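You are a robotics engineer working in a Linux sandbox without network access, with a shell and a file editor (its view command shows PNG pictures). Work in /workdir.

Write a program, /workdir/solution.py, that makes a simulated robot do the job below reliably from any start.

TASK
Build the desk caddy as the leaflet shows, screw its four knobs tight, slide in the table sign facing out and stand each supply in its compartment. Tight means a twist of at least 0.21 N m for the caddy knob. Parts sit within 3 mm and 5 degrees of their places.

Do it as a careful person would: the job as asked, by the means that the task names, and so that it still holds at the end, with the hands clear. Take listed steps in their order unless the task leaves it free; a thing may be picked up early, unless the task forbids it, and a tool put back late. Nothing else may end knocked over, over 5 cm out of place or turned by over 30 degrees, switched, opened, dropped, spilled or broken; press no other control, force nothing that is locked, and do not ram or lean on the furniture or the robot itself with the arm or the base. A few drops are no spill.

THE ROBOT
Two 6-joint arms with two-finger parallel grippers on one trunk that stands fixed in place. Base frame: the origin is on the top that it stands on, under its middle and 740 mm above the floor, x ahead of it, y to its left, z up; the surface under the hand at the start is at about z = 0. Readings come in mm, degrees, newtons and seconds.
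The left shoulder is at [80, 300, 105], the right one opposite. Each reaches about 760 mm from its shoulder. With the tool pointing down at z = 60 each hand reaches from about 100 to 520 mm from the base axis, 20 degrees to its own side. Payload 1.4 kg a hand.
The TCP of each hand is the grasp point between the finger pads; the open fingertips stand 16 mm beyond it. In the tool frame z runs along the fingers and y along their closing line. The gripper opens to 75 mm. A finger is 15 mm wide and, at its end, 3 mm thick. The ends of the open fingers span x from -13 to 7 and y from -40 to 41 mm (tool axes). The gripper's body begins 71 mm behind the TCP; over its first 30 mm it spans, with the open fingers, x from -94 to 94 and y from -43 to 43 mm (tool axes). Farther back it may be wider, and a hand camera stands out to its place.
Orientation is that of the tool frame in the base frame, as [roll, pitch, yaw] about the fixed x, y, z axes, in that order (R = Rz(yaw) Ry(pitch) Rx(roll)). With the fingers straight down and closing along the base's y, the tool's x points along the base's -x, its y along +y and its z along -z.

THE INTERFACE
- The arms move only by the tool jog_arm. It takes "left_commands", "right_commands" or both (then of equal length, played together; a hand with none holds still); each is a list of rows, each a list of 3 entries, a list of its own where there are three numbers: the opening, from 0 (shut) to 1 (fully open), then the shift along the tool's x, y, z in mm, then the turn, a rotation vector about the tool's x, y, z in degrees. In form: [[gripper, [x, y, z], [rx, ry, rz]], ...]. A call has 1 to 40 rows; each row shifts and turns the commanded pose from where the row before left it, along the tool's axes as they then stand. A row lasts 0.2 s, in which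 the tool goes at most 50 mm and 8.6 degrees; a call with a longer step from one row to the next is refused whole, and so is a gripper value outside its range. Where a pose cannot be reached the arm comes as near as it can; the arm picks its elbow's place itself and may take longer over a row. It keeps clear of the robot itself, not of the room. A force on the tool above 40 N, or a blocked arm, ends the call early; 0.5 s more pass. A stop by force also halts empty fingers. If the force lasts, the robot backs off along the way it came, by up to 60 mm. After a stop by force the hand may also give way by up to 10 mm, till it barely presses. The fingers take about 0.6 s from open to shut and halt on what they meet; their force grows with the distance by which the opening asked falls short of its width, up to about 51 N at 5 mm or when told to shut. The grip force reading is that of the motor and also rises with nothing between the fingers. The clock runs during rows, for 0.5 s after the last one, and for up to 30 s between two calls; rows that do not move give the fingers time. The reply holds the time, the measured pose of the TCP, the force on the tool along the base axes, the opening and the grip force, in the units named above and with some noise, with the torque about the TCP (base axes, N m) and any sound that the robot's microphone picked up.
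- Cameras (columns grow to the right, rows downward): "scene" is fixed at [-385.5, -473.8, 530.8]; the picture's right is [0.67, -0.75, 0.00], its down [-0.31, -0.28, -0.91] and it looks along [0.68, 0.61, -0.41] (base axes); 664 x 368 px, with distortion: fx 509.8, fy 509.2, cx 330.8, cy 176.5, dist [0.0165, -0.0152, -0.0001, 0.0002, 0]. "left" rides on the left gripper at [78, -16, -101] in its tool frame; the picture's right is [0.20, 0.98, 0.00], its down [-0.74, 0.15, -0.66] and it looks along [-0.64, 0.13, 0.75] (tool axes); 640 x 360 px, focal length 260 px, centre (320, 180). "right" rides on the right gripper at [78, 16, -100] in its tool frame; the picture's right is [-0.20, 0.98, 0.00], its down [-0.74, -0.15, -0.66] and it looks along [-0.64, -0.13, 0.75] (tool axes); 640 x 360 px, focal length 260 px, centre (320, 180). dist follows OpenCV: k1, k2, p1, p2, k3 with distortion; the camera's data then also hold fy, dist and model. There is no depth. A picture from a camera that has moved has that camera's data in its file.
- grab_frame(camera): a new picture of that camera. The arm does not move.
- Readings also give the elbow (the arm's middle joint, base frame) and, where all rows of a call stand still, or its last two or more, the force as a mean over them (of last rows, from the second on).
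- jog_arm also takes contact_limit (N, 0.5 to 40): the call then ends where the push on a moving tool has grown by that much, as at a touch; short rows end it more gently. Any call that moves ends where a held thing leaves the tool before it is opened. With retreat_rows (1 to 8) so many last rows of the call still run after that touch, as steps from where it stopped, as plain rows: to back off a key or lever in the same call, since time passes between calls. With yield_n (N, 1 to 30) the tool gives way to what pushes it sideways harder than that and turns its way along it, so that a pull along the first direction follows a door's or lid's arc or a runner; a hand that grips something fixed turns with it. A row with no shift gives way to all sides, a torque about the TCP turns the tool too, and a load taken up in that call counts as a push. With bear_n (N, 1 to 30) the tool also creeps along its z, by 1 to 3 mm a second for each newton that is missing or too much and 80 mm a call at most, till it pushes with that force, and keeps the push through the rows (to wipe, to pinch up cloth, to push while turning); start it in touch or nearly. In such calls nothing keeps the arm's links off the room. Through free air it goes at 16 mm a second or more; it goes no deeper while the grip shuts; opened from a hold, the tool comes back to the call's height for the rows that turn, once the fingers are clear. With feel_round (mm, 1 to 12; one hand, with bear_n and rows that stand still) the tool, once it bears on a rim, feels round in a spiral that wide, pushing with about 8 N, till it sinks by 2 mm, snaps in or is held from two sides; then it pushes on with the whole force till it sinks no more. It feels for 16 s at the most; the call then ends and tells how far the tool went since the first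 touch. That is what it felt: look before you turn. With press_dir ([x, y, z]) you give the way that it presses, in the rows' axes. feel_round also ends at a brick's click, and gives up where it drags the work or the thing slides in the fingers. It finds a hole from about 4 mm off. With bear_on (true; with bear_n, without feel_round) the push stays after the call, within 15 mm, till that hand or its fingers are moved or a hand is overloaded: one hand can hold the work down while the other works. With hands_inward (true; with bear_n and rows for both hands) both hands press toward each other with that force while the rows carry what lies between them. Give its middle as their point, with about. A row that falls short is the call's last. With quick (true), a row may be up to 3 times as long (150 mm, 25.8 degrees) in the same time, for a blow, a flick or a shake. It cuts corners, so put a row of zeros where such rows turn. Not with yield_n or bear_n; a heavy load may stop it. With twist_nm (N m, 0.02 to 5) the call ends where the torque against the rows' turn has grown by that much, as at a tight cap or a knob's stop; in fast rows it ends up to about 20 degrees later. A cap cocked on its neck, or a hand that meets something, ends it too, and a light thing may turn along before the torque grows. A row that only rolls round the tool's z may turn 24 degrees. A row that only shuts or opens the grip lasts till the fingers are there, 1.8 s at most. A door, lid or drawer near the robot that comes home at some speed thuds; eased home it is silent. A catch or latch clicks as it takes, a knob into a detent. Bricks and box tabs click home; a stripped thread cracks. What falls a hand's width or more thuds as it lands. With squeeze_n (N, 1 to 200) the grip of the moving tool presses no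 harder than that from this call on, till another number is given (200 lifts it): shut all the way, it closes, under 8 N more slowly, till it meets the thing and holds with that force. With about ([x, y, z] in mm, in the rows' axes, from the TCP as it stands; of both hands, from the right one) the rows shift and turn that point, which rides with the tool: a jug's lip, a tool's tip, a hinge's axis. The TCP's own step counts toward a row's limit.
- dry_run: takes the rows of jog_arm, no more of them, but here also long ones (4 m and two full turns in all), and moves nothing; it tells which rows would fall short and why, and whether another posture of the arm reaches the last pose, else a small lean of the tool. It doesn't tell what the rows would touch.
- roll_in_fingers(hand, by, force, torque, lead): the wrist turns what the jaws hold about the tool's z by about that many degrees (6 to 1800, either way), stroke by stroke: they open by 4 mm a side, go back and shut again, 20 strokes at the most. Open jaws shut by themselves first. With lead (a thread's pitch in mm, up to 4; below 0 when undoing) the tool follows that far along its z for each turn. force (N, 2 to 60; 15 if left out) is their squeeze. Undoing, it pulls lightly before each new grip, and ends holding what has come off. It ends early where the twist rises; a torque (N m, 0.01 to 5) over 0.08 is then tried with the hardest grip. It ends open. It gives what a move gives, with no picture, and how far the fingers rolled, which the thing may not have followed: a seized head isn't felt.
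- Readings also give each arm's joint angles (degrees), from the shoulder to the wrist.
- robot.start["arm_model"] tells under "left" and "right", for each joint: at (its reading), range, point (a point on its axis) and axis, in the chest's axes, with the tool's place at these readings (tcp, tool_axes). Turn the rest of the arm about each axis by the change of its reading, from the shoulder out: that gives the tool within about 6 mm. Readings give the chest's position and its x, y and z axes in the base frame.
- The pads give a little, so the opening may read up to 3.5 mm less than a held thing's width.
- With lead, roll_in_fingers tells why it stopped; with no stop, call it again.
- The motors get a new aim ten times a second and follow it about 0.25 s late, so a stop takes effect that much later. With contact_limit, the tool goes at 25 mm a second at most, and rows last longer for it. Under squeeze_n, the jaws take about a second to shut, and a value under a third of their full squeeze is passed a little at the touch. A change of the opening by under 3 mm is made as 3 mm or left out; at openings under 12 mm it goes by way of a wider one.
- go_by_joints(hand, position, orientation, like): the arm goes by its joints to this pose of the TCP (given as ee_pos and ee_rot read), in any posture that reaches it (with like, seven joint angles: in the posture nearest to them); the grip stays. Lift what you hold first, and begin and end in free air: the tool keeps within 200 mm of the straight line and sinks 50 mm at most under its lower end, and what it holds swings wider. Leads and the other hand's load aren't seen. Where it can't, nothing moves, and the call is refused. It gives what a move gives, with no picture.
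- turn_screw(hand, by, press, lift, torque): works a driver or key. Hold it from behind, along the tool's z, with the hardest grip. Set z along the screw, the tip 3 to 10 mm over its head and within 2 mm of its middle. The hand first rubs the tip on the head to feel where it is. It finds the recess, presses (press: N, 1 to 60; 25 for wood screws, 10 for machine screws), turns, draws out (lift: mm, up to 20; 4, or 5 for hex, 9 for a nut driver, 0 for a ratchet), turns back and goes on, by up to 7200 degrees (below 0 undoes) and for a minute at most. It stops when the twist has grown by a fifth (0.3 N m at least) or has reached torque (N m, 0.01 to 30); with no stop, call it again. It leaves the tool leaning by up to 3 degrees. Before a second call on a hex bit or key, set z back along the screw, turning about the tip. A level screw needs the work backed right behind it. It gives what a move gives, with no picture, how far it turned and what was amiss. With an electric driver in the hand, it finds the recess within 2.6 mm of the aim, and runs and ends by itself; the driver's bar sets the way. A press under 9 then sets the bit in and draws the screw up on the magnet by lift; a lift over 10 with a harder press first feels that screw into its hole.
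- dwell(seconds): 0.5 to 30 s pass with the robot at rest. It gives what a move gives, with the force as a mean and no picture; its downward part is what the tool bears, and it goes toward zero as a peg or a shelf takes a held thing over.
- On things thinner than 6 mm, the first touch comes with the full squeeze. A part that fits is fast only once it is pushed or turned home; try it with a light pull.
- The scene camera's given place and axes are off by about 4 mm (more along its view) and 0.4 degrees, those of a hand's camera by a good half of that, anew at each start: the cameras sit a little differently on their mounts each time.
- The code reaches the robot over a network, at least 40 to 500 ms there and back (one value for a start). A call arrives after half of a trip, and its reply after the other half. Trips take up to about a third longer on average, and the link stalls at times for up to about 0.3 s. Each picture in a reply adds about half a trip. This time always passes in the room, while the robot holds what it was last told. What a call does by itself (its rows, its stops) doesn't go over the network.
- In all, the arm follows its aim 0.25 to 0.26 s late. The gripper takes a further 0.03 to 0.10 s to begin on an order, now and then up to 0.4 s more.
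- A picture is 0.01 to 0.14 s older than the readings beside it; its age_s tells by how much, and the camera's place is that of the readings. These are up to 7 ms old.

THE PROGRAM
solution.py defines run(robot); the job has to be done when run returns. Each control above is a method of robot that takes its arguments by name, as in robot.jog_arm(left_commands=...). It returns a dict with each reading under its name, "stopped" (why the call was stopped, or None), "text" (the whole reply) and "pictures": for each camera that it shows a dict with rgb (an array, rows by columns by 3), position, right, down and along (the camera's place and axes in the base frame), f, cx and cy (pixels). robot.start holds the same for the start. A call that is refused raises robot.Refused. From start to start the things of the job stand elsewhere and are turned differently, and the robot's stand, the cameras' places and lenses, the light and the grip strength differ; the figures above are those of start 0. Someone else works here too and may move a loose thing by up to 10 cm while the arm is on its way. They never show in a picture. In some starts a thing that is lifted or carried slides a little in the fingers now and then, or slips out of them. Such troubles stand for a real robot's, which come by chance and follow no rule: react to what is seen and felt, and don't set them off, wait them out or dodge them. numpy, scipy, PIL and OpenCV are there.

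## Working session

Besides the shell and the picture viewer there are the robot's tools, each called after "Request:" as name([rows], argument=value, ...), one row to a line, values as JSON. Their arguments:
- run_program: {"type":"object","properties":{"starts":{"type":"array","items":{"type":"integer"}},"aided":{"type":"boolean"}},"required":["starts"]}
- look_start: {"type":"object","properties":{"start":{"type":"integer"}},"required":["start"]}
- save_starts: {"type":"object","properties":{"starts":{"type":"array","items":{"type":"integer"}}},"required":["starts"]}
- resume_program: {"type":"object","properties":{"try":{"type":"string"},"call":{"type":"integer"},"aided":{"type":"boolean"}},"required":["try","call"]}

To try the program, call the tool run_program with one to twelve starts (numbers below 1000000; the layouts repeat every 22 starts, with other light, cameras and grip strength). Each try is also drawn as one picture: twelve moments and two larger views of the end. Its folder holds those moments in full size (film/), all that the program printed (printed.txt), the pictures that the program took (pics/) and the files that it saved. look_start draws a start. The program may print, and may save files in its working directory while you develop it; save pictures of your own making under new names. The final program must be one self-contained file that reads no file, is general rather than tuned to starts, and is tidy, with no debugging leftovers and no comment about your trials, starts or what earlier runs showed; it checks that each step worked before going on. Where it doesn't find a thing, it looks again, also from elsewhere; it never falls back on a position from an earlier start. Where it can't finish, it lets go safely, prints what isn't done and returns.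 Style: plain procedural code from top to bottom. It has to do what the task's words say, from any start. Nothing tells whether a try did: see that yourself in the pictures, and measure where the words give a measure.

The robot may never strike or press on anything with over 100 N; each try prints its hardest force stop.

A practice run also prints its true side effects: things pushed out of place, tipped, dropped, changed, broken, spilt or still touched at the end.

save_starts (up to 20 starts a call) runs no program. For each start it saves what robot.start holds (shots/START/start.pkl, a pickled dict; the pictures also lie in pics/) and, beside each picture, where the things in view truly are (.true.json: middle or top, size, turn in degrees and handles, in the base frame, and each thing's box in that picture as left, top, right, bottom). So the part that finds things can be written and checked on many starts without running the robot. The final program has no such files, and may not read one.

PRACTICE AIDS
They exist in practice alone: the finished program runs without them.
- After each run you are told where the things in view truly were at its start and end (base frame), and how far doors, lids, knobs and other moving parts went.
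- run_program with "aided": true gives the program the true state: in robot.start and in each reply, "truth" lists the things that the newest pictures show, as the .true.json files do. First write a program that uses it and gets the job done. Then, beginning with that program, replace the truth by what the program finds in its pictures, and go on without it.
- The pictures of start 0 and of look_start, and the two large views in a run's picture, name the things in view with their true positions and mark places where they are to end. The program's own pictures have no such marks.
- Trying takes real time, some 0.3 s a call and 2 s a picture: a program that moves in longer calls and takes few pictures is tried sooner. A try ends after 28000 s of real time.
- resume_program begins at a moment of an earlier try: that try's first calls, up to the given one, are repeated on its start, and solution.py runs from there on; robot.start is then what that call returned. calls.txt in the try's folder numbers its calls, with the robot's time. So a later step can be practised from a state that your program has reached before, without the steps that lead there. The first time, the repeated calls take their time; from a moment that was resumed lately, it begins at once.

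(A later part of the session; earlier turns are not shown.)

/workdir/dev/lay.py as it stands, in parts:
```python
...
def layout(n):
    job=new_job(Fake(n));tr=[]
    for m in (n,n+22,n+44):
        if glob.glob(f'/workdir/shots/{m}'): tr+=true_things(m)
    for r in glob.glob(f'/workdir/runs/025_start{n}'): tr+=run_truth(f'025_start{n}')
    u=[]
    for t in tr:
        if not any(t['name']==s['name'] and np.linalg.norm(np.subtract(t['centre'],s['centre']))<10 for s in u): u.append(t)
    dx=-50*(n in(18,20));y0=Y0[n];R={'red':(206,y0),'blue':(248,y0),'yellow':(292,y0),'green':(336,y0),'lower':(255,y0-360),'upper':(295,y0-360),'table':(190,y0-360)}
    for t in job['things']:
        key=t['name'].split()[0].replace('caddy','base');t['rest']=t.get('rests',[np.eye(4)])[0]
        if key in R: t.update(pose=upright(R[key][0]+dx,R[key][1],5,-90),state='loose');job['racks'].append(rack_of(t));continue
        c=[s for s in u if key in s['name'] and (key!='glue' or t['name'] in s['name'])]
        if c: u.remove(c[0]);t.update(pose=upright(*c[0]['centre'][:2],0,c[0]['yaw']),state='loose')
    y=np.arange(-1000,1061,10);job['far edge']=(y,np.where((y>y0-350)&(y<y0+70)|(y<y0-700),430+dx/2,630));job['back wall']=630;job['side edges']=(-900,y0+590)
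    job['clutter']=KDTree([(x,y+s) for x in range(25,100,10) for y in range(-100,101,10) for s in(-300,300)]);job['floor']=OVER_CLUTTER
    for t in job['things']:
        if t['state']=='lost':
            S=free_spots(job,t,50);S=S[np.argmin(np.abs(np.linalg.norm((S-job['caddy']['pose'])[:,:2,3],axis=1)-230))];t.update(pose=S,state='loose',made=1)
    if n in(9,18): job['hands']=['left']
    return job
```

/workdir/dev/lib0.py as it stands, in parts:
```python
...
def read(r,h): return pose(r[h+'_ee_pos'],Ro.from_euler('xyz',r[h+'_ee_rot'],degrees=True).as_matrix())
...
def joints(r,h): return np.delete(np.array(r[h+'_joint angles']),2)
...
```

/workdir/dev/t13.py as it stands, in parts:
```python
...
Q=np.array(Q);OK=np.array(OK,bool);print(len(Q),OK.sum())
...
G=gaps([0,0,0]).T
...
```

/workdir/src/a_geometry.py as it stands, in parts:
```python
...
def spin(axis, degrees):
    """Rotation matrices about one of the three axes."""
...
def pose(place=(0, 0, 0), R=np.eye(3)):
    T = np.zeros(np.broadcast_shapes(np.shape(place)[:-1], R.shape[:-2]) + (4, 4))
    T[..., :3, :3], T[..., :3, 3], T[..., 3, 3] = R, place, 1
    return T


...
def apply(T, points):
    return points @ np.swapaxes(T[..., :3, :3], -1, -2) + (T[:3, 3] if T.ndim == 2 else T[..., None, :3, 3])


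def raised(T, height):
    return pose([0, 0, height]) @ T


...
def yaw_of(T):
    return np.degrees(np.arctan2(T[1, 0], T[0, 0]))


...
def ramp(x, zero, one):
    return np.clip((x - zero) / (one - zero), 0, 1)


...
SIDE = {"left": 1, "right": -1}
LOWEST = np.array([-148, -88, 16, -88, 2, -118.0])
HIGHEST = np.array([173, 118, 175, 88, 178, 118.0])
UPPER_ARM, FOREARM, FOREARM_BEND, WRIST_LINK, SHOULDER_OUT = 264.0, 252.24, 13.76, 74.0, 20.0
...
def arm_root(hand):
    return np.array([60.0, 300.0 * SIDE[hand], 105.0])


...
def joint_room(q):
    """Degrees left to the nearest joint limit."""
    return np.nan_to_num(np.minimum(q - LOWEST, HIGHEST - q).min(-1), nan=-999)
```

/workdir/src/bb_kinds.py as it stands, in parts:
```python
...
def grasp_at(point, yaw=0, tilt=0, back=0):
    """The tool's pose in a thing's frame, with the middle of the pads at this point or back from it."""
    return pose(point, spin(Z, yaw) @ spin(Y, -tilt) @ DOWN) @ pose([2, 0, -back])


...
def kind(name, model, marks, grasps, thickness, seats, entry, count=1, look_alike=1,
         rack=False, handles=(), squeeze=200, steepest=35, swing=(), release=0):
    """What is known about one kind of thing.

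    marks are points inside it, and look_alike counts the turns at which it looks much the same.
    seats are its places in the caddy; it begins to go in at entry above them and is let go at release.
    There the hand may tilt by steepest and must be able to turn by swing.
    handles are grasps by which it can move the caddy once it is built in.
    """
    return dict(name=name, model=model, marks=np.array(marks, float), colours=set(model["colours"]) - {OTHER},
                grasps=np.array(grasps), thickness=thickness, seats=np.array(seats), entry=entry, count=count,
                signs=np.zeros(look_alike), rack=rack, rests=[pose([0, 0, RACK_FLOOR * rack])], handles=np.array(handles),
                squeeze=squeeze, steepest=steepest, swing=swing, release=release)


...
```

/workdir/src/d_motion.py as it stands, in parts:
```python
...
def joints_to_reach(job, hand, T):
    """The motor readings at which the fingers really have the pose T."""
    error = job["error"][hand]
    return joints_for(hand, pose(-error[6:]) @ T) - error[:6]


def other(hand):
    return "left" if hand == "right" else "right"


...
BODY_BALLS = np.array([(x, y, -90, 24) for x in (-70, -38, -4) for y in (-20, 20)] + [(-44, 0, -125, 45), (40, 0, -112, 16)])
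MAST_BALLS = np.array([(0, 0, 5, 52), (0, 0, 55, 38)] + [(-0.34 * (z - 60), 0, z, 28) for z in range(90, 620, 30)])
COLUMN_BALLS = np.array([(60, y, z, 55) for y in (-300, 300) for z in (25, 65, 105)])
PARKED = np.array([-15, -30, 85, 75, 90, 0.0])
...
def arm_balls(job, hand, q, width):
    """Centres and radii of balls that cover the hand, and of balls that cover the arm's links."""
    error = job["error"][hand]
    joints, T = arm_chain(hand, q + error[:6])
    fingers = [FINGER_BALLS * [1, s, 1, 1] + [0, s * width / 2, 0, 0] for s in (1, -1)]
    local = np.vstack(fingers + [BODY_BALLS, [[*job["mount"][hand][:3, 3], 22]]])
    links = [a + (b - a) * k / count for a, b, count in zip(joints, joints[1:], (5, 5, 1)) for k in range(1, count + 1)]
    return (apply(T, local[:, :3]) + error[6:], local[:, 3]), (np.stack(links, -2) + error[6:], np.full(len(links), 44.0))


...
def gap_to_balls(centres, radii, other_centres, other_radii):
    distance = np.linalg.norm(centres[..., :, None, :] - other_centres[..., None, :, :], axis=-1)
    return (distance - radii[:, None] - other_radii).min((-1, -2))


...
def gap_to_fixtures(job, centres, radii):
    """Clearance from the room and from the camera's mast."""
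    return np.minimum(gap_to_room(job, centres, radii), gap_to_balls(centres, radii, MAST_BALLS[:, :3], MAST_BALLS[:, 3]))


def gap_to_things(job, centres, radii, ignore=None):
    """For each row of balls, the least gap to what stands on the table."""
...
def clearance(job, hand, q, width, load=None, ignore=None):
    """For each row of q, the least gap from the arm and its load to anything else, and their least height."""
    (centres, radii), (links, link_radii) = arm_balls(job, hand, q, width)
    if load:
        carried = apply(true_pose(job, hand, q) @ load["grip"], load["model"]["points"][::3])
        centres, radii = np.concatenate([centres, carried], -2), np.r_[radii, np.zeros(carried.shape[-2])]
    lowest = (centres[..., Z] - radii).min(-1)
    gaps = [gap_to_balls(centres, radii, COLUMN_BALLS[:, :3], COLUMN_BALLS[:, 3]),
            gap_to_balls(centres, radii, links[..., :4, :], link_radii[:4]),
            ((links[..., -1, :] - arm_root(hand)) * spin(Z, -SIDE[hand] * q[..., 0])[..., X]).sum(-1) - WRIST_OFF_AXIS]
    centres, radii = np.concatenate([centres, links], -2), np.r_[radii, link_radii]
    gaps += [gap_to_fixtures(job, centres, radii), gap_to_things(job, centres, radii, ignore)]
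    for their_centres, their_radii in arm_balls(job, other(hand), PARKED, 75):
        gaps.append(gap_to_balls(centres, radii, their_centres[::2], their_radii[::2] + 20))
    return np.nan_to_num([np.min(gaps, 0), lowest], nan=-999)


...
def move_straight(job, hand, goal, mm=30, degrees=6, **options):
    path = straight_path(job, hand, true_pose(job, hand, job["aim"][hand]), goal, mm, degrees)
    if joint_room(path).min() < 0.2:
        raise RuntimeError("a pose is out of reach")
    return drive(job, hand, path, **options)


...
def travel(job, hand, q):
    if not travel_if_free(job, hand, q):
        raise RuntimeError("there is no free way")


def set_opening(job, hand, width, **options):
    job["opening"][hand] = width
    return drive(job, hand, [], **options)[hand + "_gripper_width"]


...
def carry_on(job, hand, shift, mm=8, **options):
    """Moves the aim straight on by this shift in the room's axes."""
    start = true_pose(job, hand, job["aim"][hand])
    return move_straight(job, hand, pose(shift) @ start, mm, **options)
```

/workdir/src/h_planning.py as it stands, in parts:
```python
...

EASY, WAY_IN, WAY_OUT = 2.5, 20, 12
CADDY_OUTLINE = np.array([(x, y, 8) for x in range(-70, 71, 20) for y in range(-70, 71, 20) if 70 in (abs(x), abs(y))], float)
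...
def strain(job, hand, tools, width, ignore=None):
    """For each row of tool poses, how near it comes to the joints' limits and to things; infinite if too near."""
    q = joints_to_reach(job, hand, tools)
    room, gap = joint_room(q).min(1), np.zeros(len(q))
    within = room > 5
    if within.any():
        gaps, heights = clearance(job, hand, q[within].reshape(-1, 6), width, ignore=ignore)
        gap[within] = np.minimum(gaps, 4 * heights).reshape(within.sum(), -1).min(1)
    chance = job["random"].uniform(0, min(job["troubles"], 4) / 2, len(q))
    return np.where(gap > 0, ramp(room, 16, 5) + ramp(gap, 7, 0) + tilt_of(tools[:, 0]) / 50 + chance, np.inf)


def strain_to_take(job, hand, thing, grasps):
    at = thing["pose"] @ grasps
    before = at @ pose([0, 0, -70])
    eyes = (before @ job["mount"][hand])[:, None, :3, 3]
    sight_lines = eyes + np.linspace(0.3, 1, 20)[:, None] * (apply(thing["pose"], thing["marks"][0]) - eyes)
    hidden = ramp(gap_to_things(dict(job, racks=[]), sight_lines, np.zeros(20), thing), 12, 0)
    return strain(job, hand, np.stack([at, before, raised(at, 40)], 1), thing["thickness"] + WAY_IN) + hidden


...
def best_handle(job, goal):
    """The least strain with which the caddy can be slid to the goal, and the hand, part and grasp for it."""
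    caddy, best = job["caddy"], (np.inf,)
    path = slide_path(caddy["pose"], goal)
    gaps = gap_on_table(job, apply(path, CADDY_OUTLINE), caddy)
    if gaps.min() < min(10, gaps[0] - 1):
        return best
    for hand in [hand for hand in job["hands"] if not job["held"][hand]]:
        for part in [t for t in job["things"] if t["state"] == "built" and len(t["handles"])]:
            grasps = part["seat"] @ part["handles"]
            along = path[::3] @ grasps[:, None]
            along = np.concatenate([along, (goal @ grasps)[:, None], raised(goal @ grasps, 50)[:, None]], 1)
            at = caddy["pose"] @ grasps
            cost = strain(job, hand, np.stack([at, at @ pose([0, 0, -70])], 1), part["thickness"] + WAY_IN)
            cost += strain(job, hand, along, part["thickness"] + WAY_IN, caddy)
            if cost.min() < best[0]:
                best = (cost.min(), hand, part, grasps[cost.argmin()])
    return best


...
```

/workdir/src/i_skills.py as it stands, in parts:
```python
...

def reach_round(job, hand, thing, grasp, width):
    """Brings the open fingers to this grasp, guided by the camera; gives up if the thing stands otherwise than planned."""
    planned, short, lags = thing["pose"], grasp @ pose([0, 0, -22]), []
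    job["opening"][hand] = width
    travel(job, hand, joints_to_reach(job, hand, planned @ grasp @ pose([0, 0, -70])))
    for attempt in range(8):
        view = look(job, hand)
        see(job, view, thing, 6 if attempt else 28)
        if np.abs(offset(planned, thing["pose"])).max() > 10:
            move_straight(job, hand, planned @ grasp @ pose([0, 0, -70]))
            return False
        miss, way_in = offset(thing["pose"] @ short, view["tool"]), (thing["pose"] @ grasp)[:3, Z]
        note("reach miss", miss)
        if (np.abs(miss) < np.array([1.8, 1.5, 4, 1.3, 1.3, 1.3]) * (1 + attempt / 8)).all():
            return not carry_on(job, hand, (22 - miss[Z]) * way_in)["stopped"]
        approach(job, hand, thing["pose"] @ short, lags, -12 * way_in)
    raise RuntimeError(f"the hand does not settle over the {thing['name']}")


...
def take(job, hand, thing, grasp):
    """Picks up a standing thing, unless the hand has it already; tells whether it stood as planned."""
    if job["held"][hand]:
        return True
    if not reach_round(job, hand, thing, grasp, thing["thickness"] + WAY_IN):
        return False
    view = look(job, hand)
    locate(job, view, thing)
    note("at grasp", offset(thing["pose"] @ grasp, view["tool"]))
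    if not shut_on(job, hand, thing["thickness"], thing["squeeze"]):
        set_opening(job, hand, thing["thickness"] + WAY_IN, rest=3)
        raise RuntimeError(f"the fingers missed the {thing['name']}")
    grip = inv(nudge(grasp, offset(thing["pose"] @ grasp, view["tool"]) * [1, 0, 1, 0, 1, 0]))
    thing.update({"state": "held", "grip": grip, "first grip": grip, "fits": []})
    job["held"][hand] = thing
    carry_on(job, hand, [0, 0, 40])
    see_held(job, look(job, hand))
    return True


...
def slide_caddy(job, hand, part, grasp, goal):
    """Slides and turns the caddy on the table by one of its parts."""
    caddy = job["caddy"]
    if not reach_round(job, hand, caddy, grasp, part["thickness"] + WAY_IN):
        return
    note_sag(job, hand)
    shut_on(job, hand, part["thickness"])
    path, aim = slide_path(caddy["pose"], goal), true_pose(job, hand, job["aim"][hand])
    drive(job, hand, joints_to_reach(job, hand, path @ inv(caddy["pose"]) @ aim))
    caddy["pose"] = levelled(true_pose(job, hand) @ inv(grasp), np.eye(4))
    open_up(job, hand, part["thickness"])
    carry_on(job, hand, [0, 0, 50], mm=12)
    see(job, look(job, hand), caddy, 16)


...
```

```bash
cd /workdir && cat >> dev/t13.py <<'EOF'
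print('---- unexplained')
U=(~OK)&(G[:,1]>53)
dl=np.linalg.norm(c[:,:,None]-l[:,None,:4],axis=3)-r[:,None]
for i in np.flatnonzero(U)[:45]:
    k,j=np.unravel_index(dl[i].argmin(),dl[i].shape);print(Q[i].round(),T[i,:3,3].round(),G[i].round(),k,j,'low',(c[i,:,2]-r).min().round())
EOF
python3 dev/t13.py | sed -n '/unexplained/,$p'
```

```text
---- unexplained
[ 45. -23. 139.  70.  93. -26.] [149. 251.  62.] [82. 57. 35.] 30 0 low 46.0
[ 87. -40. 145.  74.  96. -99.] [127. 190.  68.] [93. 54. 72.] 22 0 low 53.0
[-19. -22. 133.  78.  92. -11.] [142. 342.  88.] [82. 62. 27.] 30 1 low 72.0
[-54. -17. 133.  74.  91.  -4.] [116. 386.  74.] [94. 64. 29.] 30 0 low 59.0
[ 31. -29. 134.  74.  90.  -0.] [150. 246.  90.] [103.  65.  29.] 30 0 low 74.0
[ 98. -32. 133.  75.  89.  -8.] [ 49. 192. 100.] [106.  67.  30.] 30 0 low 83.0
[-84. -25. 150.  57.  61.  83.] [191. 414.  52.] [102.  76.  97.] 28 0 low 39.0
[  4.   3. 144.  67.  68.  30.] [117. 212.  35.] [71. 56. 76.] 27 0 low 24.0
[ 90. -28. 145.  64.  91. -70.] [104. 177.  41.] [96. 68. 94.] 26 0 low 25.0
[-67.  18. 123.  82. 104. -15.] [ 57. 425.  64.] [101.  94.  57.] 30 1 low 52.0
[ 75. -12. 155.  47. 124. -73.] [214. 219.  20.] [101.  81. 103.] 28 0 low 8.0
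[ 95. -33. 141.  71. 108.  86.] [ 59. 170.  64.] [101.  66.  93.] 27 0 low 48.0
[-104.  -21.  152.   50.   62.   89.] [138. 472.  37.] [108.  87. 107.] 28 0 low 24.0
[ 94.   2. 141.  69. 115. -33.] [145. 217.  48.] [87. 65. 71.] 30 0 low 36.0
[-111.  -45.  133.   74.   86.  -12.] [ 23. 406. 120.] [113.  65.  31.] 30 0 low 104.0
[105. -22. 147.  69. 115. -58.] [140. 194.  60.] [90. 62. 78.] 26 0 low 47.0
[-106.  -37.  146.   66.   68.  -76.] [ 46. 426.  49.] [89. 56. 87.] 26 0 low 33.0
[ 80.   4. 139.  72. 109. -25.] [143. 241.  46.] [78. 60. 52.] 30 0 low 35.0
[ 70. -32. 150.  62.  91. -95.] [147. 196.  29.] [92. 62. 87.] 28 0 low 13.0
[ 65.  -9. 130.  80.  92.  -4.] [106. 221.  81.] [81. 66. 29.] 30 1 low 67.0
[-67.   1. 134.  67.  89.   2.] [106. 399.  31.] [99. 55. 36.] 30 0 low 17.0
[ 52.  -1. 143.  65.  62.  44.] [ 34. 162.  43.] [101.  80.  93.] 27 0 low 32.0
[-104.  -40.  144.   76.   78.   90.] [109. 420.  79.] [96. 57. 75.] 23 0 low 64.0
[ 62. -34. 145.  65.  99.  68.] [105. 185.  47.] [89. 57. 87.] 27 0 low 30.0
[-55. -14. 139.  65.  98. -36.] [ 85. 422.  45.] [101.  73.  66.] 30 0 low 30.0
[ 56. -20. 159.  40.  55.  92.] [ 30. 110.  21.] [ 97.  76. 104.] 28 0 low 9.0
[-110.   -8.  140.   75.   68.   37.] [115. 403.  68.] [92. 62. 75.] 10 0 low 56.0
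[ 24.  10. 133.  79.  79.  12.] [109. 231.  59.] [60. 62. 55.] 30 1 low 47.0
[-79. -30. 140.  65.  86. -38.] [ 67. 425.  60.] [101.  58.  56.] 30 0 low 44.0
[-90. -32. 149.  62.  86. 106.] [112. 444.  34.] [98. 62. 92.] 28 0 low 18.0
[-91. -14. 131.  80.  91.  -4.] [ 53. 392.  88.] [84. 66. 28.] 30 1 low 73.0
[-126.  -28.  150.   67.   64.   70.] [100. 435.  59.] [88. 56. 78.] 28 0 low 46.0
[ 82.  -8. 131.  71.  93. -12.] [ 95. 184.  62.] [107.  67.  39.] 30 0 low 48.0
[-108.  -36.  150.   58.   66.  -69.] [ 47. 437.  33.] [89. 61. 96.] 26 0 low 17.0
[-90.  10. 125.  77.  99. -14.] [ 25. 422.  54.] [107.  97.  55.] 30 1 low 42.0
[-92.  -6. 130.  82.  92.  -4.] [ 48. 384.  84.] [74. 58. 27.] 30 1 low 71.0
[ 97. -26. 135.  69.  89. -21.] [ 59. 176.  79.] [110.  59.  36.] 30 0 low 63.0
[  3.  -0. 134.  70.  90.   1.] [158. 293.  39.] [89. 56. 30.] 30 0 low 26.0
[-47.   1. 135.  70. 105. -30.] [ 86. 422.  46.] [101.  82.  67.] 30 0 low 33.0
[-102.    7.  131.   70.   90.   -0.] [ 36. 407.  35.] [100.  67.  42.] 30 0 low 22.0
[-98.   6. 127.  75.  87.   5.] [ 54. 416.  51.] [104.  87.  56.] 30 1 low 38.0
[ 92. -10. 140.  72. 107. -35.] [129. 216.  57.] [84. 56. 67.] 30 0 low 44.0
[-42.  -7. 144.  61. 112. -48.] [ 74. 437.  33.] [98. 79. 96.] 30 0 low 20.0
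[-51.  -5. 131.  76.  98. -20.] [ 95. 406.  68.] [91. 79. 49.] 30 1 low 54.0
[ -8.  -2. 139.  74. 108. -27.] [120. 378.  57.] [74. 54. 54.] 30 0 low 45.0
```

```bash
cd /workdir && sed -i '/---- unexplained/,$d' dev/t13.py && cat >> dev/t13.py <<'EOF'
print('---- fit')
def seg(p,a,b):
    t=np.clip(((p-a[:,None])*(b-a)[:,None]).sum(-1)/((b-a)**2).sum(-1)[:,None],0,1);return np.linalg.norm(p-a[:,None]-t[...,None]*(b-a)[:,None],axis=-1)
up=seg(c,J[0],J[1])-r;sh=np.linalg.norm(c-J[0][:,None],axis=2)-r;ax=seg(c,np.tile([60,300,0.],(len(c),1)),np.tile([60,300,105.],(len(c),1)))-r
F=dict(sh=sh.min(1),up_cam=up[:,30],up_rest=up[:,:30].min(1),ax=ax.min(1),wr_sh=np.linalg.norm(J[3]-J[0],axis=1),wr_up=seg(J[3][:,None],J[0],J[1])[:,0],body_sh=sh[:,28],elbow=-Q[:,2],cam_ax=ax[:,30])
names=list(F);M=np.array([F[k] for k in names]).T;th_=M.min(0)-1
for it in range(12):
    for i in range(len(names)):
        cand=np.percentile(M[:,i],np.arange(0,60,.5));cost=[]
        for x in cand:
            t=th_.copy();t[i]=x;free=(M>t).all(1);cost.append((3 if it>3 else 1.2)*(free&~OK).sum()+(~free&OK).sum())
        th_[i]=cand[np.argmin(cost)]
free=(M>th_).all(1);print(dict(zip(names,th_.round(1))),(free&~OK).sum(),(~free&OK).sum(),(M<=th_).sum(0))
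for i in np.flatnonzero(free&~OK)[:25]: print(Q[i].round(),T[i,:3,3].round(),M[i].round())
EOF
python3 dev/t13.py | sed -n '/---- fit/,$p'
```

```text
---- fit
{'sh': np.float64(46.4), 'up_cam': np.float64(42.3), 'up_rest': np.float64(26.2), 'ax': np.float64(40.0), 'wr_sh': np.float64(83.2), 'wr_up': np.float64(83.2), 'body_sh': np.float64(81.8), 'elbow': np.float64(-142.5), 'cam_ax': np.float64(40.0)} 47 226 [223 156   1   1   1   1 211 291   1]
[-67.  18. 123.  82. 104. -15.] [ 57. 425.  64.] [  94.   56.   94.  101.  238.  208.  162. -123.  131.]
[ 95. -33. 141.  71. 108.  86.] [ 59. 170.  64.] [  66.  133.   66.   85.  170.  163.   98. -141.  149.]
[ 94.   2. 141.  69. 115. -33.] [145. 217.  48.] [  65.   69.   65.   81.  168.  162.   99. -141.  104.]
[ 80.   4. 139.  72. 109. -25.] [143. 241.  46.] [  60.   49.   60.   77.  177.  168.  105. -139.   90.]
[-55. -14. 139.  65.  98. -36.] [ 85. 422.  45.] [  73.   66.   73.   87.  183.  176.  115. -139.   87.]
[-110.   -8.  140.   75.   68.   37.] [115. 403.  68.] [  62.  106.   61.   78.  171.  162.   98. -140.  139.]
[ 24.  10. 133.  79.  79.  12.] [109. 231.  59.] [  62.   54.   62.   60.  198.  182.  122. -133.  110.]
[-79. -30. 140.  65.  86. -38.] [ 67. 425.  60.] [  58.   53.   66.   66.  177.  171.  108. -140.   66.]
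[-90.  10. 125.  77.  99. -14.] [ 25. 422.  54.] [  97.   54.  102.  107.  234.  209.  160. -125.  112.]
[-47.   1. 135.  70. 105. -30.] [ 86. 422.  46.] [  82.   65.   82.  101.  198.  186.  127. -135.  101.]
[-98.   6. 127.  75.  87.   5.] [ 54. 416.  51.] [  87.   52.   90.  102.  225.  204.  152. -127.  102.]
[ 92. -10. 140.  72. 107. -35.] [129. 216.  57.] [  56.   65.   56.   75.  172.  164.   99. -140.   98.]
[-51.  -5. 131.  76.  98. -20.] [ 95. 406.  68.] [  79.   45.   79.   91.  208.  191.  134. -131.   95.]
[ -8.  -2. 139.  74. 108. -27.] [120. 378.  57.] [  54.   50.   54.   72.  174.  165.  101. -139.   93.]
[ 62.   7. 129.  79.  72.  24.] [ 47. 177.  69.] [  86.   93.   86.   99.  213.  193.  139. -129.  145.]
[-111.   13.  126.   75.   76.   19.] [ 68. 431.  48.] [ 104.   87.  104.  107.  229.  206.  157. -126.  136.]
[ 65.  11. 129.  71.  79.  18.] [ 66. 176.  36.] [ 100.   79.  100.  101.  219.  201.  148. -129.  119.]
[-87. -12. 132.  75.  96. -22.] [ 32. 412.  74.] [  79.   47.   79.   91.  207.  191.  133. -132.   91.]
[-68. -36. 140.  79. 103. 106.] [106. 405.  70.] [  58.  150.   58.   77.  166.  156.   88. -140.  167.]
[-101.  -22.  142.   61.   88.   48.] [ 74. 432.  40.] [  73.  109.   73.   92.  173.  168.  107. -142.  121.]
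[-91. -25. 128.  86.  87.  19.] [ 82. 381. 117.] [  47.   62.   47.   66.  212.  188.  131. -128.  119.]
[-31. -43. 139.  84.  90. -94.] [117. 386.  92.] [  47.  141.   47.   65.  168.  155.   87. -139.  152.]
[-91.  -3. 132.  70.  87.  10.] [ 75. 418.  48.] [  74.   52.   84.   87.  210.  195.  139. -132.   87.]
[ 50. -25. 140.  69.  87.  40.] [100. 194.  61.] [  58.   92.   58.   78.  177.  169.  105. -140.  107.]
[-76. -11. 133.  74. 100. -31.] [ 38. 419.  73.] [  77.   65.   77.   97.  203.  188.  129. -133.  104.]
```

```bash
cd /workdir && sed -i '/---- fit/,$d' dev/t13.py && cat >> dev/t13.py <<'EOF'
print('---- fit')
def seg(p,a,b):
    t=np.clip(((p-a[:,None])*(b-a)[:,None]).sum(-1)/((b-a)**2).sum(-1)[:,None],0,1);return np.linalg.norm(p-a[:,None]-t[...,None]*(b-a)[:,None],axis=-1)
root=np.tile([60,300,0.],(len(c),1));up=seg(c,J[0],J[1])-r;sh=np.linalg.norm(c-J[0][:,None],axis=2)-r;ax=seg(c,root,root+[0,0,105])-r
def margin(p):
    P=apply(T,p[3:11].reshape(2,4)[:,:3]);R=p[3:11].reshape(2,4)[:,3];d=np.minimum(np.linalg.norm(P-J[0][:,None],axis=2)-p[0],seg(P,J[0],J[1])-p[1])-R
    return np.c_[sh.min(1)-p[0],up.min(1)-p[1],ax.min(1)-p[2],d]
from scipy.optimize import differential_evolution
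def loss(p):
    m=margin(p).min(1);return np.where(OK,1/(1+np.exp(np.clip(m/1.5,-30,30))),1.5/(1+np.exp(np.clip(-m/1.5,-30,30)))).sum()
res=differential_evolution(loss,[(30,55),(20,50),(25,50)]+[(-130,130),(-80,80),(-260,0),(5,80)]*2,maxiter=250,popsize=10,seed=1,tol=1e-4);p=res.x;m=margin(p);free=m.min(1)>0
print(p.round(),(free&~OK).sum(),(~free&OK).sum(),(m<0).sum(0))
for i in np.flatnonzero(free&~OK)[:25]: print(Q[i].round(),T[i,:3,3].round(),m[i].round())
EOF
python3 dev/t13.py | sed -n '/---- fit/,$p'
```

```text
---- fit
[  46.   29.   36.  -64.   24. -162.   72.  -60.    0.  -70.   48.] 124 57 [216  34   0  27  49]
[ 45. -23. 139.  70.  93. -26.] [149. 251.  62.] [11.  6. 27. 79. 47.]
[  4.   3. 144.  67.  68.  30.] [117. 212.  35.] [10. 27. 33. 36. 38.]
[-91. -35. 136.  67.  85. -22.] [ 55. 432.  90.] [ 4.  4. 20. 96. 73.]
[ 90. -28. 145.  64.  91. -70.] [104. 177.  41.] [22. 39. 50. 60. 32.]
[-67.  18. 123.  82. 104. -15.] [ 57. 425.  64.] [ 48.  27.  64. 131.  91.]
[ 75. -12. 155.  47. 124. -73.] [214. 219.  20.] [35. 52. 64. 38. 47.]
[ 95. -33. 141.  71. 108.  86.] [ 59. 170.  64.] [20. 37. 49. 42. 35.]
[ 94.   2. 141.  69. 115. -33.] [145. 217.  48.] [19. 36. 45. 72. 43.]
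[105. -22. 147.  69. 115. -58.] [140. 194.  60.] [16. 33. 44. 42. 13.]
[-106.  -37.  146.   66.   68.  -76.] [ 46. 426.  49.] [10. 27. 40. 57. 33.]
[ 80.   4. 139.  72. 109. -25.] [143. 241.  46.] [14. 20. 41. 79. 46.]
[ 70. -32. 150.  62.  91. -95.] [147. 196.  29.] [16. 33. 45. 35. 11.]
[-98.  -3. 138.  63.  88.   7.] [ 58. 407.  24.] [ 0.  7. 25. 84. 74.]
[-67.   1. 134.  67.  89.   2.] [106. 399.  31.] [ 9.  7. 34. 99. 81.]
[ 52.  -1. 143.  65.  62.  44.] [ 34. 162.  43.] [34. 51. 59. 36. 48.]
[ 62. -34. 145.  65.  99.  68.] [105. 185.  47.] [11. 28. 40. 31. 32.]
[-55. -14. 139.  65.  98. -36.] [ 85. 422.  45.] [27. 37. 51. 88. 61.]
[-55.  -4. 139.  62.  97. -22.] [ 96. 414.  23.] [ 3. 12. 27. 93. 76.]
[-110.   -8.  140.   75.   68.   37.] [115. 403.  68.] [16. 33. 42. 44. 33.]
[ 24.  10. 133.  79.  79.  12.] [109. 231.  59.] [16. 25. 24. 83. 53.]
[-79. -30. 140.  65.  86. -38.] [ 67. 425.  60.] [12. 24. 30. 81. 57.]
[ 82.  -8. 131.  71.  93. -12.] [ 95. 184.  62.] [ 21.   8.  43. 110.  81.]
[-108.  -36.  150.   58.   66.  -69.] [ 47. 437.  33.] [15. 32. 45. 50. 41.]
[-90.  10. 125.  77.  99. -14.] [ 25. 422.  54.] [ 51.  25.  70. 132.  96.]
[ 97. -26. 135.  69.  89. -21.] [ 59. 176.  79.] [13.  7. 30. 99. 70.]
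```

```bash
cd /workdir && sed -i 's/\[(-130,130),(-80,80),(-260,0),(5,80)\]\*2/[(40,140),(-60,60),(-220,-40),(5,80),(-130,40),(-80,80),(-260,-40),(5,90)]/; s/maxiter=250,popsize=10/maxiter=400,popsize=12/' dev/t13.py && python3 dev/t13.py | sed -n '/---- fit/,$p' | head -14; python3 - <<'EOF'
import pickle,re
D=pickle.load(open('/workdir/runs/026_start0/dry.pkl','rb'))
for g,o,t in D:
    if abs(g[1]-18)<9 and abs(g[2]-125)<5 and g[0]<-60: print(g.round(),o.round(),t[:200])
EOF
```

```text
---- fit
[  46.   29.   34.   52.  -24. -169.   67.  -57.   -0.  -68.   47.] 110 77 [207  35   0  96  57]
[-84. -25. 150.  57.  61.  83.] [191. 414.  52.] [30. 46. 61. 86. 31.]
[  4.   3. 144.  67.  68.  30.] [117. 212.  35.] [10. 27. 35. 28. 36.]
[ 90. -28. 145.  64.  91. -70.] [104. 177.  41.] [22. 39. 53. 35. 31.]
[-67.  18. 123.  82. 104. -15.] [ 57. 425.  64.] [49. 27. 67. 22. 88.]
[ 75. -12. 155.  47. 124. -73.] [214. 219.  20.] [35. 51. 66. 26. 47.]
[ 95. -33. 141.  71. 108.  86.] [ 59. 170.  64.] [20. 36. 51. 75. 34.]
[-104.  -21.  152.   50.   62.   89.] [138. 472.  37.] [41. 58. 71. 90. 45.]
[105. -22. 147.  69. 115. -58.] [140. 194.  60.] [16. 33. 47. 21. 13.]
[-106.  -37.  146.   66.   68.  -76.] [ 46. 426.  49.] [11. 27. 42. 16. 31.]
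[ 70. -32. 150.  62.  91. -95.] [147. 196.  29.] [16. 33. 47. 48. 11.]
[-98.  -3. 138.  63.  88.   7.] [ 58. 407.  24.] [ 1.  7. 27.  7. 71.]
[-67.   1. 134.  67.  89.   2.] [106. 399.  31.] [10.  7. 37. 11. 77.]
[-64.  13. 130.  81. 102. -13.] [-72.  28. 108.  86. 108. -19.] left hand would fall short: row 17, 18, 19, 20 (row 17: the arm would meet the robot's body; short by 11.0 mm and 0.0 degrees; no clear posture reaches the last pose from here)
[-90.  10. 125.  77.  99. -14.] [-94.  27. 101.  82. 101. -18.] left hand would fall short: row 20 (row 20: the arm would meet the robot's body; short by 5.0 mm and 0.0 degrees; no clear posture reaches the last pose from here)
[-61.  10. 124.  80.  93.  -5.] [-62.  28.  99.  86.  94.  -6.] every row is in reach
[-101.   11.  121.   78.   92.   -3.] [-102.   29.   96.   85.   92.   -4.] every row is in reach
```

```bash
cd /workdir && python3 - <<'EOF'
def sub(f,a,b,n=1):
    s=open(f).read(); assert s.count(a)>=1,(f,a); open(f,'w').write(s.replace(a,b) if n==0 else s.replace(a,b,n))
sub('src/a_geometry.py','[173, 118, 175, 88','[173, 118, 147, 88')
f='src/d_motion.py'
sub(f,'COLUMN_BALLS = np.array([(60, y, z, 55) for y in (-300, 300) for z in (25, 65, 105)])','COLUMN_BALLS = np.array([(60, y, z, 42) for y in (-300, 300) for z in (15, 45, 75, 105)])')
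sub(f,'''[BODY_BALLS, [[*job["mount"][hand][:3, 3], 22]]])
    links = [a + (b - a)''','''[BODY_BALLS, [[*apply(job["mount"][hand], np.array([0, 0, -10])), 28]]])
    links = joints[:1] + [a + (b - a)''')
sub(f,'gap_to_balls(centres, radii, links[..., :4, :], link_radii[:4])','gap_to_balls(centres, radii, links[..., :5, :], link_radii[:5])')
f='src/bb_kinds.py'
sub(f,'''                squeeze=squeeze, steepest=steepest, swing=swing, release=release)''','''                squeeze=squeeze, steepest=steepest, swing=swing, release=release,
                standoff=model["bounds"][1][Z] - grasps[0][Z, 3] + 42)''')
f='src/h_planning.py'
sub(f,'within = room > 5','within = room > 3')
sub(f,'ramp(room, 16, 5)','1.5 * ramp(room, 16, 3)')
sub(f,'before = at @ pose([0, 0, -70])','before = at @ pose([0, 0, -thing["standoff"]])')
sub(f,'raised(at, 40)','raised(at, LIFT)')
sub(f,'at @ pose([0, 0, -70])], 1), part','at @ pose([0, 0, -part["standoff"]])], 1), part')
sub(f,'EASY, WAY_IN, WAY_OUT = 2.5, 20, 12','EASY, WAY_IN, WAY_OUT, LIFT = 2.7, 20, 12, 25')
f='src/i_skills.py'
sub(f,'def reach_round(job, hand, thing, grasp, width):','def reach_round(job, hand, thing, grasp, part):')
sub(f,'''    job["opening"][hand] = width
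    travel(job, hand, joints_to_reach(job, hand, planned @ grasp @ pose([0, 0, -70])))''','''    before = planned @ grasp @ pose([0, 0, -part["standoff"]])
    job["opening"][hand] = part["thickness"] + WAY_IN
    travel(job, hand, joints_to_reach(job, hand, before))''')
sub(f,'move_straight(job, hand, planned @ grasp @ pose([0, 0, -70]))','move_straight(job, hand, before)')
sub(f,'reach_round(job, hand, thing, grasp, thing["thickness"] + WAY_IN)','reach_round(job, hand, thing, grasp, thing)')
sub(f,'reach_round(job, hand, caddy, grasp, part["thickness"] + WAY_IN)','reach_round(job, hand, caddy, grasp, part)')
sub(f,'carry_on(job, hand, [0, 0, 40])','carry_on(job, hand, [0, 0, LIFT])')
sub('dev/t11.py',"if n in(9,18): job['hands']=['left']","if n in(9,18): job['hands']=['left']\n    if n==5: job['far edge']=(y,np.where((y>y0-350)&(y<y0+30)|(y<y0-700),440,630))")
EOF
sed -n '/^for n in map/q;p' dev/t11.py > dev/lay.py
(python3 dev/t11.py 5,7,9,14 > /tmp/p1.txt 2>&1 &  python3 dev/t11.py 17,18,19,20 > /tmp/p2.txt 2>&1; wait); cat /tmp/p1.txt /tmp/p2.txt; wc -l src/*
```

```text
5 4s Lpos15:1.1 Lpos0:1.4 Lpos15:2.3 FAIL(no hand can take the post [145. 286.]) Lblu0:1.0 Rred20:1.2 Lgre10:1.9 Lyel20:2.0 Rlow10:1.0 Rupp10:1.0 Lkno0:0.5 Rkno0:0.5 Lkno0:1.1 Rkno0:1.8 Ltab15:1.1 Rglu30:2.0 Rcra15:1.8 Rglu15:1.3 Lpen30:2.4
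7 21s Rpos15:1.0 Lpos30:1.4 Rpos15:1.9 Rpos30:2.3 Rblu10:0.7 Lred20:0.9 SLIDE(r [  0.   0. -30.]) Lyel30:1.5 SLIDE(r [-0.  0. 90.]) Rgre20:1.3 Rlow0:1.2 Rupp10:0.8 Rkno0:0.5 Rkno0:0.6 Rkno0:0.8 FAIL(no hand can take the knob [ 126. -249.]) Rtab0:2.6 Rglu15:2.8 Rcra30:1.4 Rglu15:1.7 Rpen15:1.5
9 16s Lpos15:1.0 Lpos15:1.2 Lpos30:2.4 FAIL(no hand can take the post [461. 867.]) Lyel20:1.4 Lred10:1.6 SLIDE(l [  0.   0. -30.]) Lgre20:1.7 SLIDE(l [ 27. -22. -90.]) Lblu20:1.3 Llow10:0.8 Lupp20:1.0 Lkno0:0.5 Lkno0:0.6 Lkno0:0.7 Lkno0:2.5 Ltab15:2.5 Lglu15:1.5 Lcra15:0.9 Lglu15:1.3 Lpen15:1.6
14 30s Lpos15:0.8 Rpos30:1.5 Rpos15:1.7 Lpos15:2.8 Rblu10:0.7 Lred20:0.9 SLIDE(r [  0.   0. -30.]) Lyel30:1.6 SLIDE(r [  0.   0. 105.]) Rgre20:1.0 Rlow0:1.2 Rupp10:0.8 Rkno0:0.5 Rkno0:0.6 Rkno0:0.6 Rkno0:0.8 Rtab0:2.7 Rglu15:1.4 Rcra15:1.3 Rglu15:1.9 Rpen15:1.9
17 23s Lpos15:0.9 Rpos30:1.2 SLIDE(l [  5. -35.  45.]) Lpos15:2.3 FAIL(no hand can take the post [143. 250.]) Lblu0:1.0 Lred10:1.5 Lgre10:1.7 SLIDE(l [  0.   0. -30.]) Lyel20:1.2 Llow20:1.0 Lupp20:0.8 Lkno0:0.5 Rkno0:1.0 Lkno0:1.1 SLIDE(l [  0.   0. -30.]) Rkno0:1.5 Ltab15:1.6 Rglu30:1.7 Lcra30:2.1 Rglu30:2.6 Lpen30:2.4
18 24s Lpos15:1.2 Lpos15:1.2 SLIDE(l [  0.   0. -60.]) Lpos30:1.7 RELAY(l post [225. 902.] t45 to [107. -63.]) SLIDE(l [ 0. -0. 45.]) Lpos15:1.5 Lgre10:0.8 Lyel10:1.4 SLIDE(l [  0.   0. -30.]) Lblu10:1.4 SLIDE(l [ 18.  30. -45.]) Lred0:2.6 Llow0:2.1 Lupp10:1.1 Lkno0:0.6 Lkno0:0.6 Lkno0:0.7 RELAY(l knob [354. 739.] t20 to [314. 543.]) Lkno0:0.7 FAIL(no hand can take the table sign [140. 295.]) Lglu15:1.4 Lcra15:2.1 Lglu15:2.8 Lpen15:1.8
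19 37s Lpos15:1.2 Lpos15:1.2 Lpos0:1.6 FAIL(no hand can take the post [133. 357.]) Lblu10:0.7 Lgre0:1.0 Lyel0:1.3 SLIDE(l [  0.   0. -15.]) Lred0:2.1 Llow0:1.2 Lupp10:0.8 Lkno0:0.6 Lkno0:0.6 Lkno0:0.7 Lkno0:1.2 SLIDE(l [ 0.  0. 45.]) Ltab15:1.2 Lglu30:2.4 Lcra15:2.0 Lglu15:1.5 RELAY(r pencil tube [ 479. -106.] t30 to [123. 105.]) Lpen15:1.8
20 16s Lpos15:0.9 Rpos15:1.4 Rpos15:1.9 Rpos15:2.3 Rgre10:0.8 Lblu20:1.0 SLIDE(r [ 0.  0. 15.]) Ryel10:1.8 SLIDE(r [ 14.  32. -90.]) Lred20:0.9 Rlow15:2.0 Rupp10:1.1 Rkno0:0.5 Rkno0:0.6 Rkno0:0.7 Lkno0:1.5 FAIL(no hand can take the table sign [ 140. -305.]) Rglu15:1.6 Rcra15:1.2 Rglu15:1.9 Rpen15:3.1
  145 src/a_geometry.py
  104 src/b_models.py
   80 src/bb_kinds.py
  217 src/c_vision.py
  243 src/d_motion.py
  273 src/e_looking.py
   76 src/f_survey.py
  171 src/g_finding.py
  169 src/h_planning.py
  312 src/i_skills.py
   68 src/z_main.py
 1858 total
```

```bash
cd /workdir && python3 - <<'EOF'
def sub(f,a,b,n=1):
    s=open(f).read(); assert s.count(a)>=1,(f,a); open(f,'w').write(s.replace(a,b) if n==0 else s.replace(a,b,n))
sub('src/d_motion.py','gap_to_balls(centres, radii, their_centres[::2], their_radii[::2] + 20))','gap_to_balls(centres, radii, their_centres[::2], their_radii[::2] + 20 * (their_centres[::2, Z] > 200)))')
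EOF
cat > dev/t12.py <<'EOF'
exec(open('/workdir/dev/lay.py').read())
def terms(job,hand,q,width):
    (c,r),(l,lr)=arm_balls(job,hand,q,width);C,R=np.concatenate([c,l],-2),np.r_[r,lr]
    oth=np.min([gap_to_balls(C,R,a[::2],b[::2]+20*(a[::2,2]>200)) for a,b in arm_balls(job,other(hand),PARKED,75)],0)
    return np.array([gap_to_balls(c,r,COLUMN_BALLS[:,:3],COLUMN_BALLS[:,3]),gap_to_balls(c,r,l[...,:5,:],lr[:5]),((l[...,-1,:]-arm_root(hand))*spin(Z,-SIDE[hand]*q[...,0])[...,X]).sum(-1)-65,gap_to_fixtures(job,C,R),gap_to_things(job,C,R),oth,4*(c[...,2]-r).min(-1)]).min(1)
for n,name,xy in ((20,'table sign',(140,-305)),(18,'table sign',(140,295)),(17,'post',(143,250)),(19,'post',(133,357)),(7,'knob',(126,-249)),(5,'post',(145,286)),(9,'post',(461,867))):
    job=layout(n);t=min([t for t in job['things'] if t['name']==name],key=lambda t:np.linalg.norm(t['pose'][:2,3]-xy));print(n,name,t['pose'][:2,3],yaw_of(t['pose']),t.get('made'))
    if 'sign' in name:
        G=[((y,a),grasp_at([0,0,41],y,a,17)@pose([-4,0,0])) for y in (0,180) for a in range(-60,61,5)];job['things']=[u for u in job['things'] if u is t or u['name'] in ('caddy',) or u['squeeze']<100]
    elif name=='knob': G=[((y,a),grasp_at([0,0,8],y,a,11.5)@pose([-2,0,0])) for y in range(0,360,15) for a in range(-60,61,10)]
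    else: G=[((y,a),grasp_at([0,0,56],y,a,7*(abs(a)>40))) for y in range(0,360,90) for a in range(-75,76,5)]
    out=[]
    for hand in SIDE:
        for k,g in G:
            at=t['pose']@g;q=joints_to_reach(job,hand,np.array([at,at@pose([0,0,-t['standoff']]),raised(at,25)]));r=joint_room(q)
            if r.min()>-8:
                T=terms(job,hand,q,t['thickness']+20);out.append((min(r.min()-3,T.min()),hand,k,r,np.minimum(q[0]-LOWEST,HIGHEST-q[0]).argmin(),T,q[0]))
    for h in SIDE:
        for o in sorted([o for o in out if o[1]==h],key=lambda o:-o[0])[:2]: print('   ',o[1],o[2],o[3].round(),o[4],o[5].round(),o[6].round())
EOF
python3 dev/t12.py
```

```text
20 table sign [ 140. -305.] -90.0 None
    left (0, 60) [57. 49. 60.] 2 [ 18. 285. 381.  99.   4.  -1.  38.] [80. 37. 90. -7. 82. -5.]
    left (0, 55) [65. 57. 63.] 2 [ 15. 286. 395. 101.   8.  -2.  90.] [81. 39. 82.  4. 82. -5.]
    right (180, -30) [3. 4. 5.] 2 [  9. -10.  85. 161.   2. 335. 188.] [ 58. -14. 144.  76. 106. -29.]
    right (180, -35) [3. 5. 5.] 2 [ 12. -11.  94. 152.  -3. 318. 187.] [ 60.  -8. 144.  76. 107. -25.]
18 table sign [140. 295.] -90.0 None
    left (180, -40) [4. 5. 5.] 2 [ 15.  -5. 103. 234.  -6. 471. 187.] [-62.  -2. 143.  75.  72.  22.]
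    left (180, -35) [3. 5. 5.] 2 [ 12.  -7.  94. 235.   0. 448. 187.] [-60.  -8. 144.  76.  73.  25.]
    right (180, 40) [40. 46. 34.] 2 [ 13. 233. 431.  98.   2.  -4. 182.] [81. 49. 56. 35. 84. -7.]
    right (180, 35) [23. 29. 10.] 2 [ 12. 197. 449.  85.   1.  -6. 183.] [81. 57. 39. 50. 85. -7.]
17 post [143. 250.] 146.0 None
    left (270, -40) [5. 2. 7.] 2 [ 18.  -2. 109. 224.   6. 464. 185.] [-22.  -1. 142.  74.  69.  27.]
    left (270, -45) [7. 0. 5.] 2 [ 23.   3. 120. 229.  -0. 480. 202.] [-24.   4. 140.  76.  68.  24.]
    right (270, 55) [54. 47. 57.] 2 [ 19. 270. 352.  46.   8.  11.  93.] [ 88.  32.  93.   4. 116.  20.]
    right (270, 50) [61. 55. 64.] 2 [ 18. 269. 365.  53.   8.   9. 143.] [ 87.  34.  86.  14. 113.  21.]
19 post [133. 357.] 116.00000000000001 None
    left (0, -40) [7. 1. 6.] 2 [ 21.   1. 117. 245.   7. 485. 185.] [-86.   1. 140.  75.  71.  24.]
    left (0, -35) [6. 2. 7.] 2 [ 19.  -2. 109. 245.   7. 462. 181.] [-85.  -4. 141.  74.  73.  26.]
    right (0, 55) [18. 36.  5.] 2 [  9. 263. 468.  91. -13. -12.  91.] [ 77.  65.  34.  33.  59. -25.]
    right (0, 65) [43. 49. 40.] 2 [ 11. 292. 449. 112. -15. -10.  -9.] [ 76.  56.  59.   7.  54. -20.]
7 knob [ 126. -249.] 14.999999999999998 None
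    left (240, 40) [64. 63. 60.] 2 [ 22. 256. 393. 105.   9.  15.   8.] [ 80.  41.  80.  22.  74. -20.]
    left (210, 30) [24. 20. 14.] 2 [ 12. 212. 448.  94.   2.   1.   9.] [ 79.  60.  40.  63.  65. -52.]
    right (330, -20) [1. 9. 5.] 2 [ 18.   1. 101. 192.   5. 433.  18.] [  8.  -9. 146.  62.  82.  22.]
    right (315, -30) [ 3. 10.  6.] 2 [ 14.  -0. 111. 182.  -3. 444.  21.] [ -4.  -0. 144.  63.  77.  23.]
5 post [145. 286.] 81.0 None
    left (270, -45) [ 5. -5. -1.] 3 [ 37. -12. 173. 203. -12. 478. 202.] [  9.  16. 126.  83.  90.   0.]
    left (180, -40) [3. 2. 6.] 2 [  7. -13.  99. 122.   7. 277. 185.] [ 67.  -3. 144.  75. 110. -25.]
    right (0, 60) [53. 42. 56.] 2 [ 13. 279. 353.  75.   8.  -3.  43.] [82. 35. 94. -9. 91.  0.]
    right (0, 55) [60. 50. 63.] 2 [ 11. 280. 367.  81.   8.  -4.  93.] [82. 36. 87.  1. 91.  1.]
9 post [461. 867.] -51.0 None
    left (90, 60) [26. 48. 19.] 2 [440. 296. 464.  51. -20. 521.  40.] [-58.  63.  42.  16.  73. -10.]
    left (90, 65) [38. 58. 34.] 2 [440. 302. 453.  44. -20. 521.  -9.] [-59.  59.  54.   3.  72.  -9.]
```

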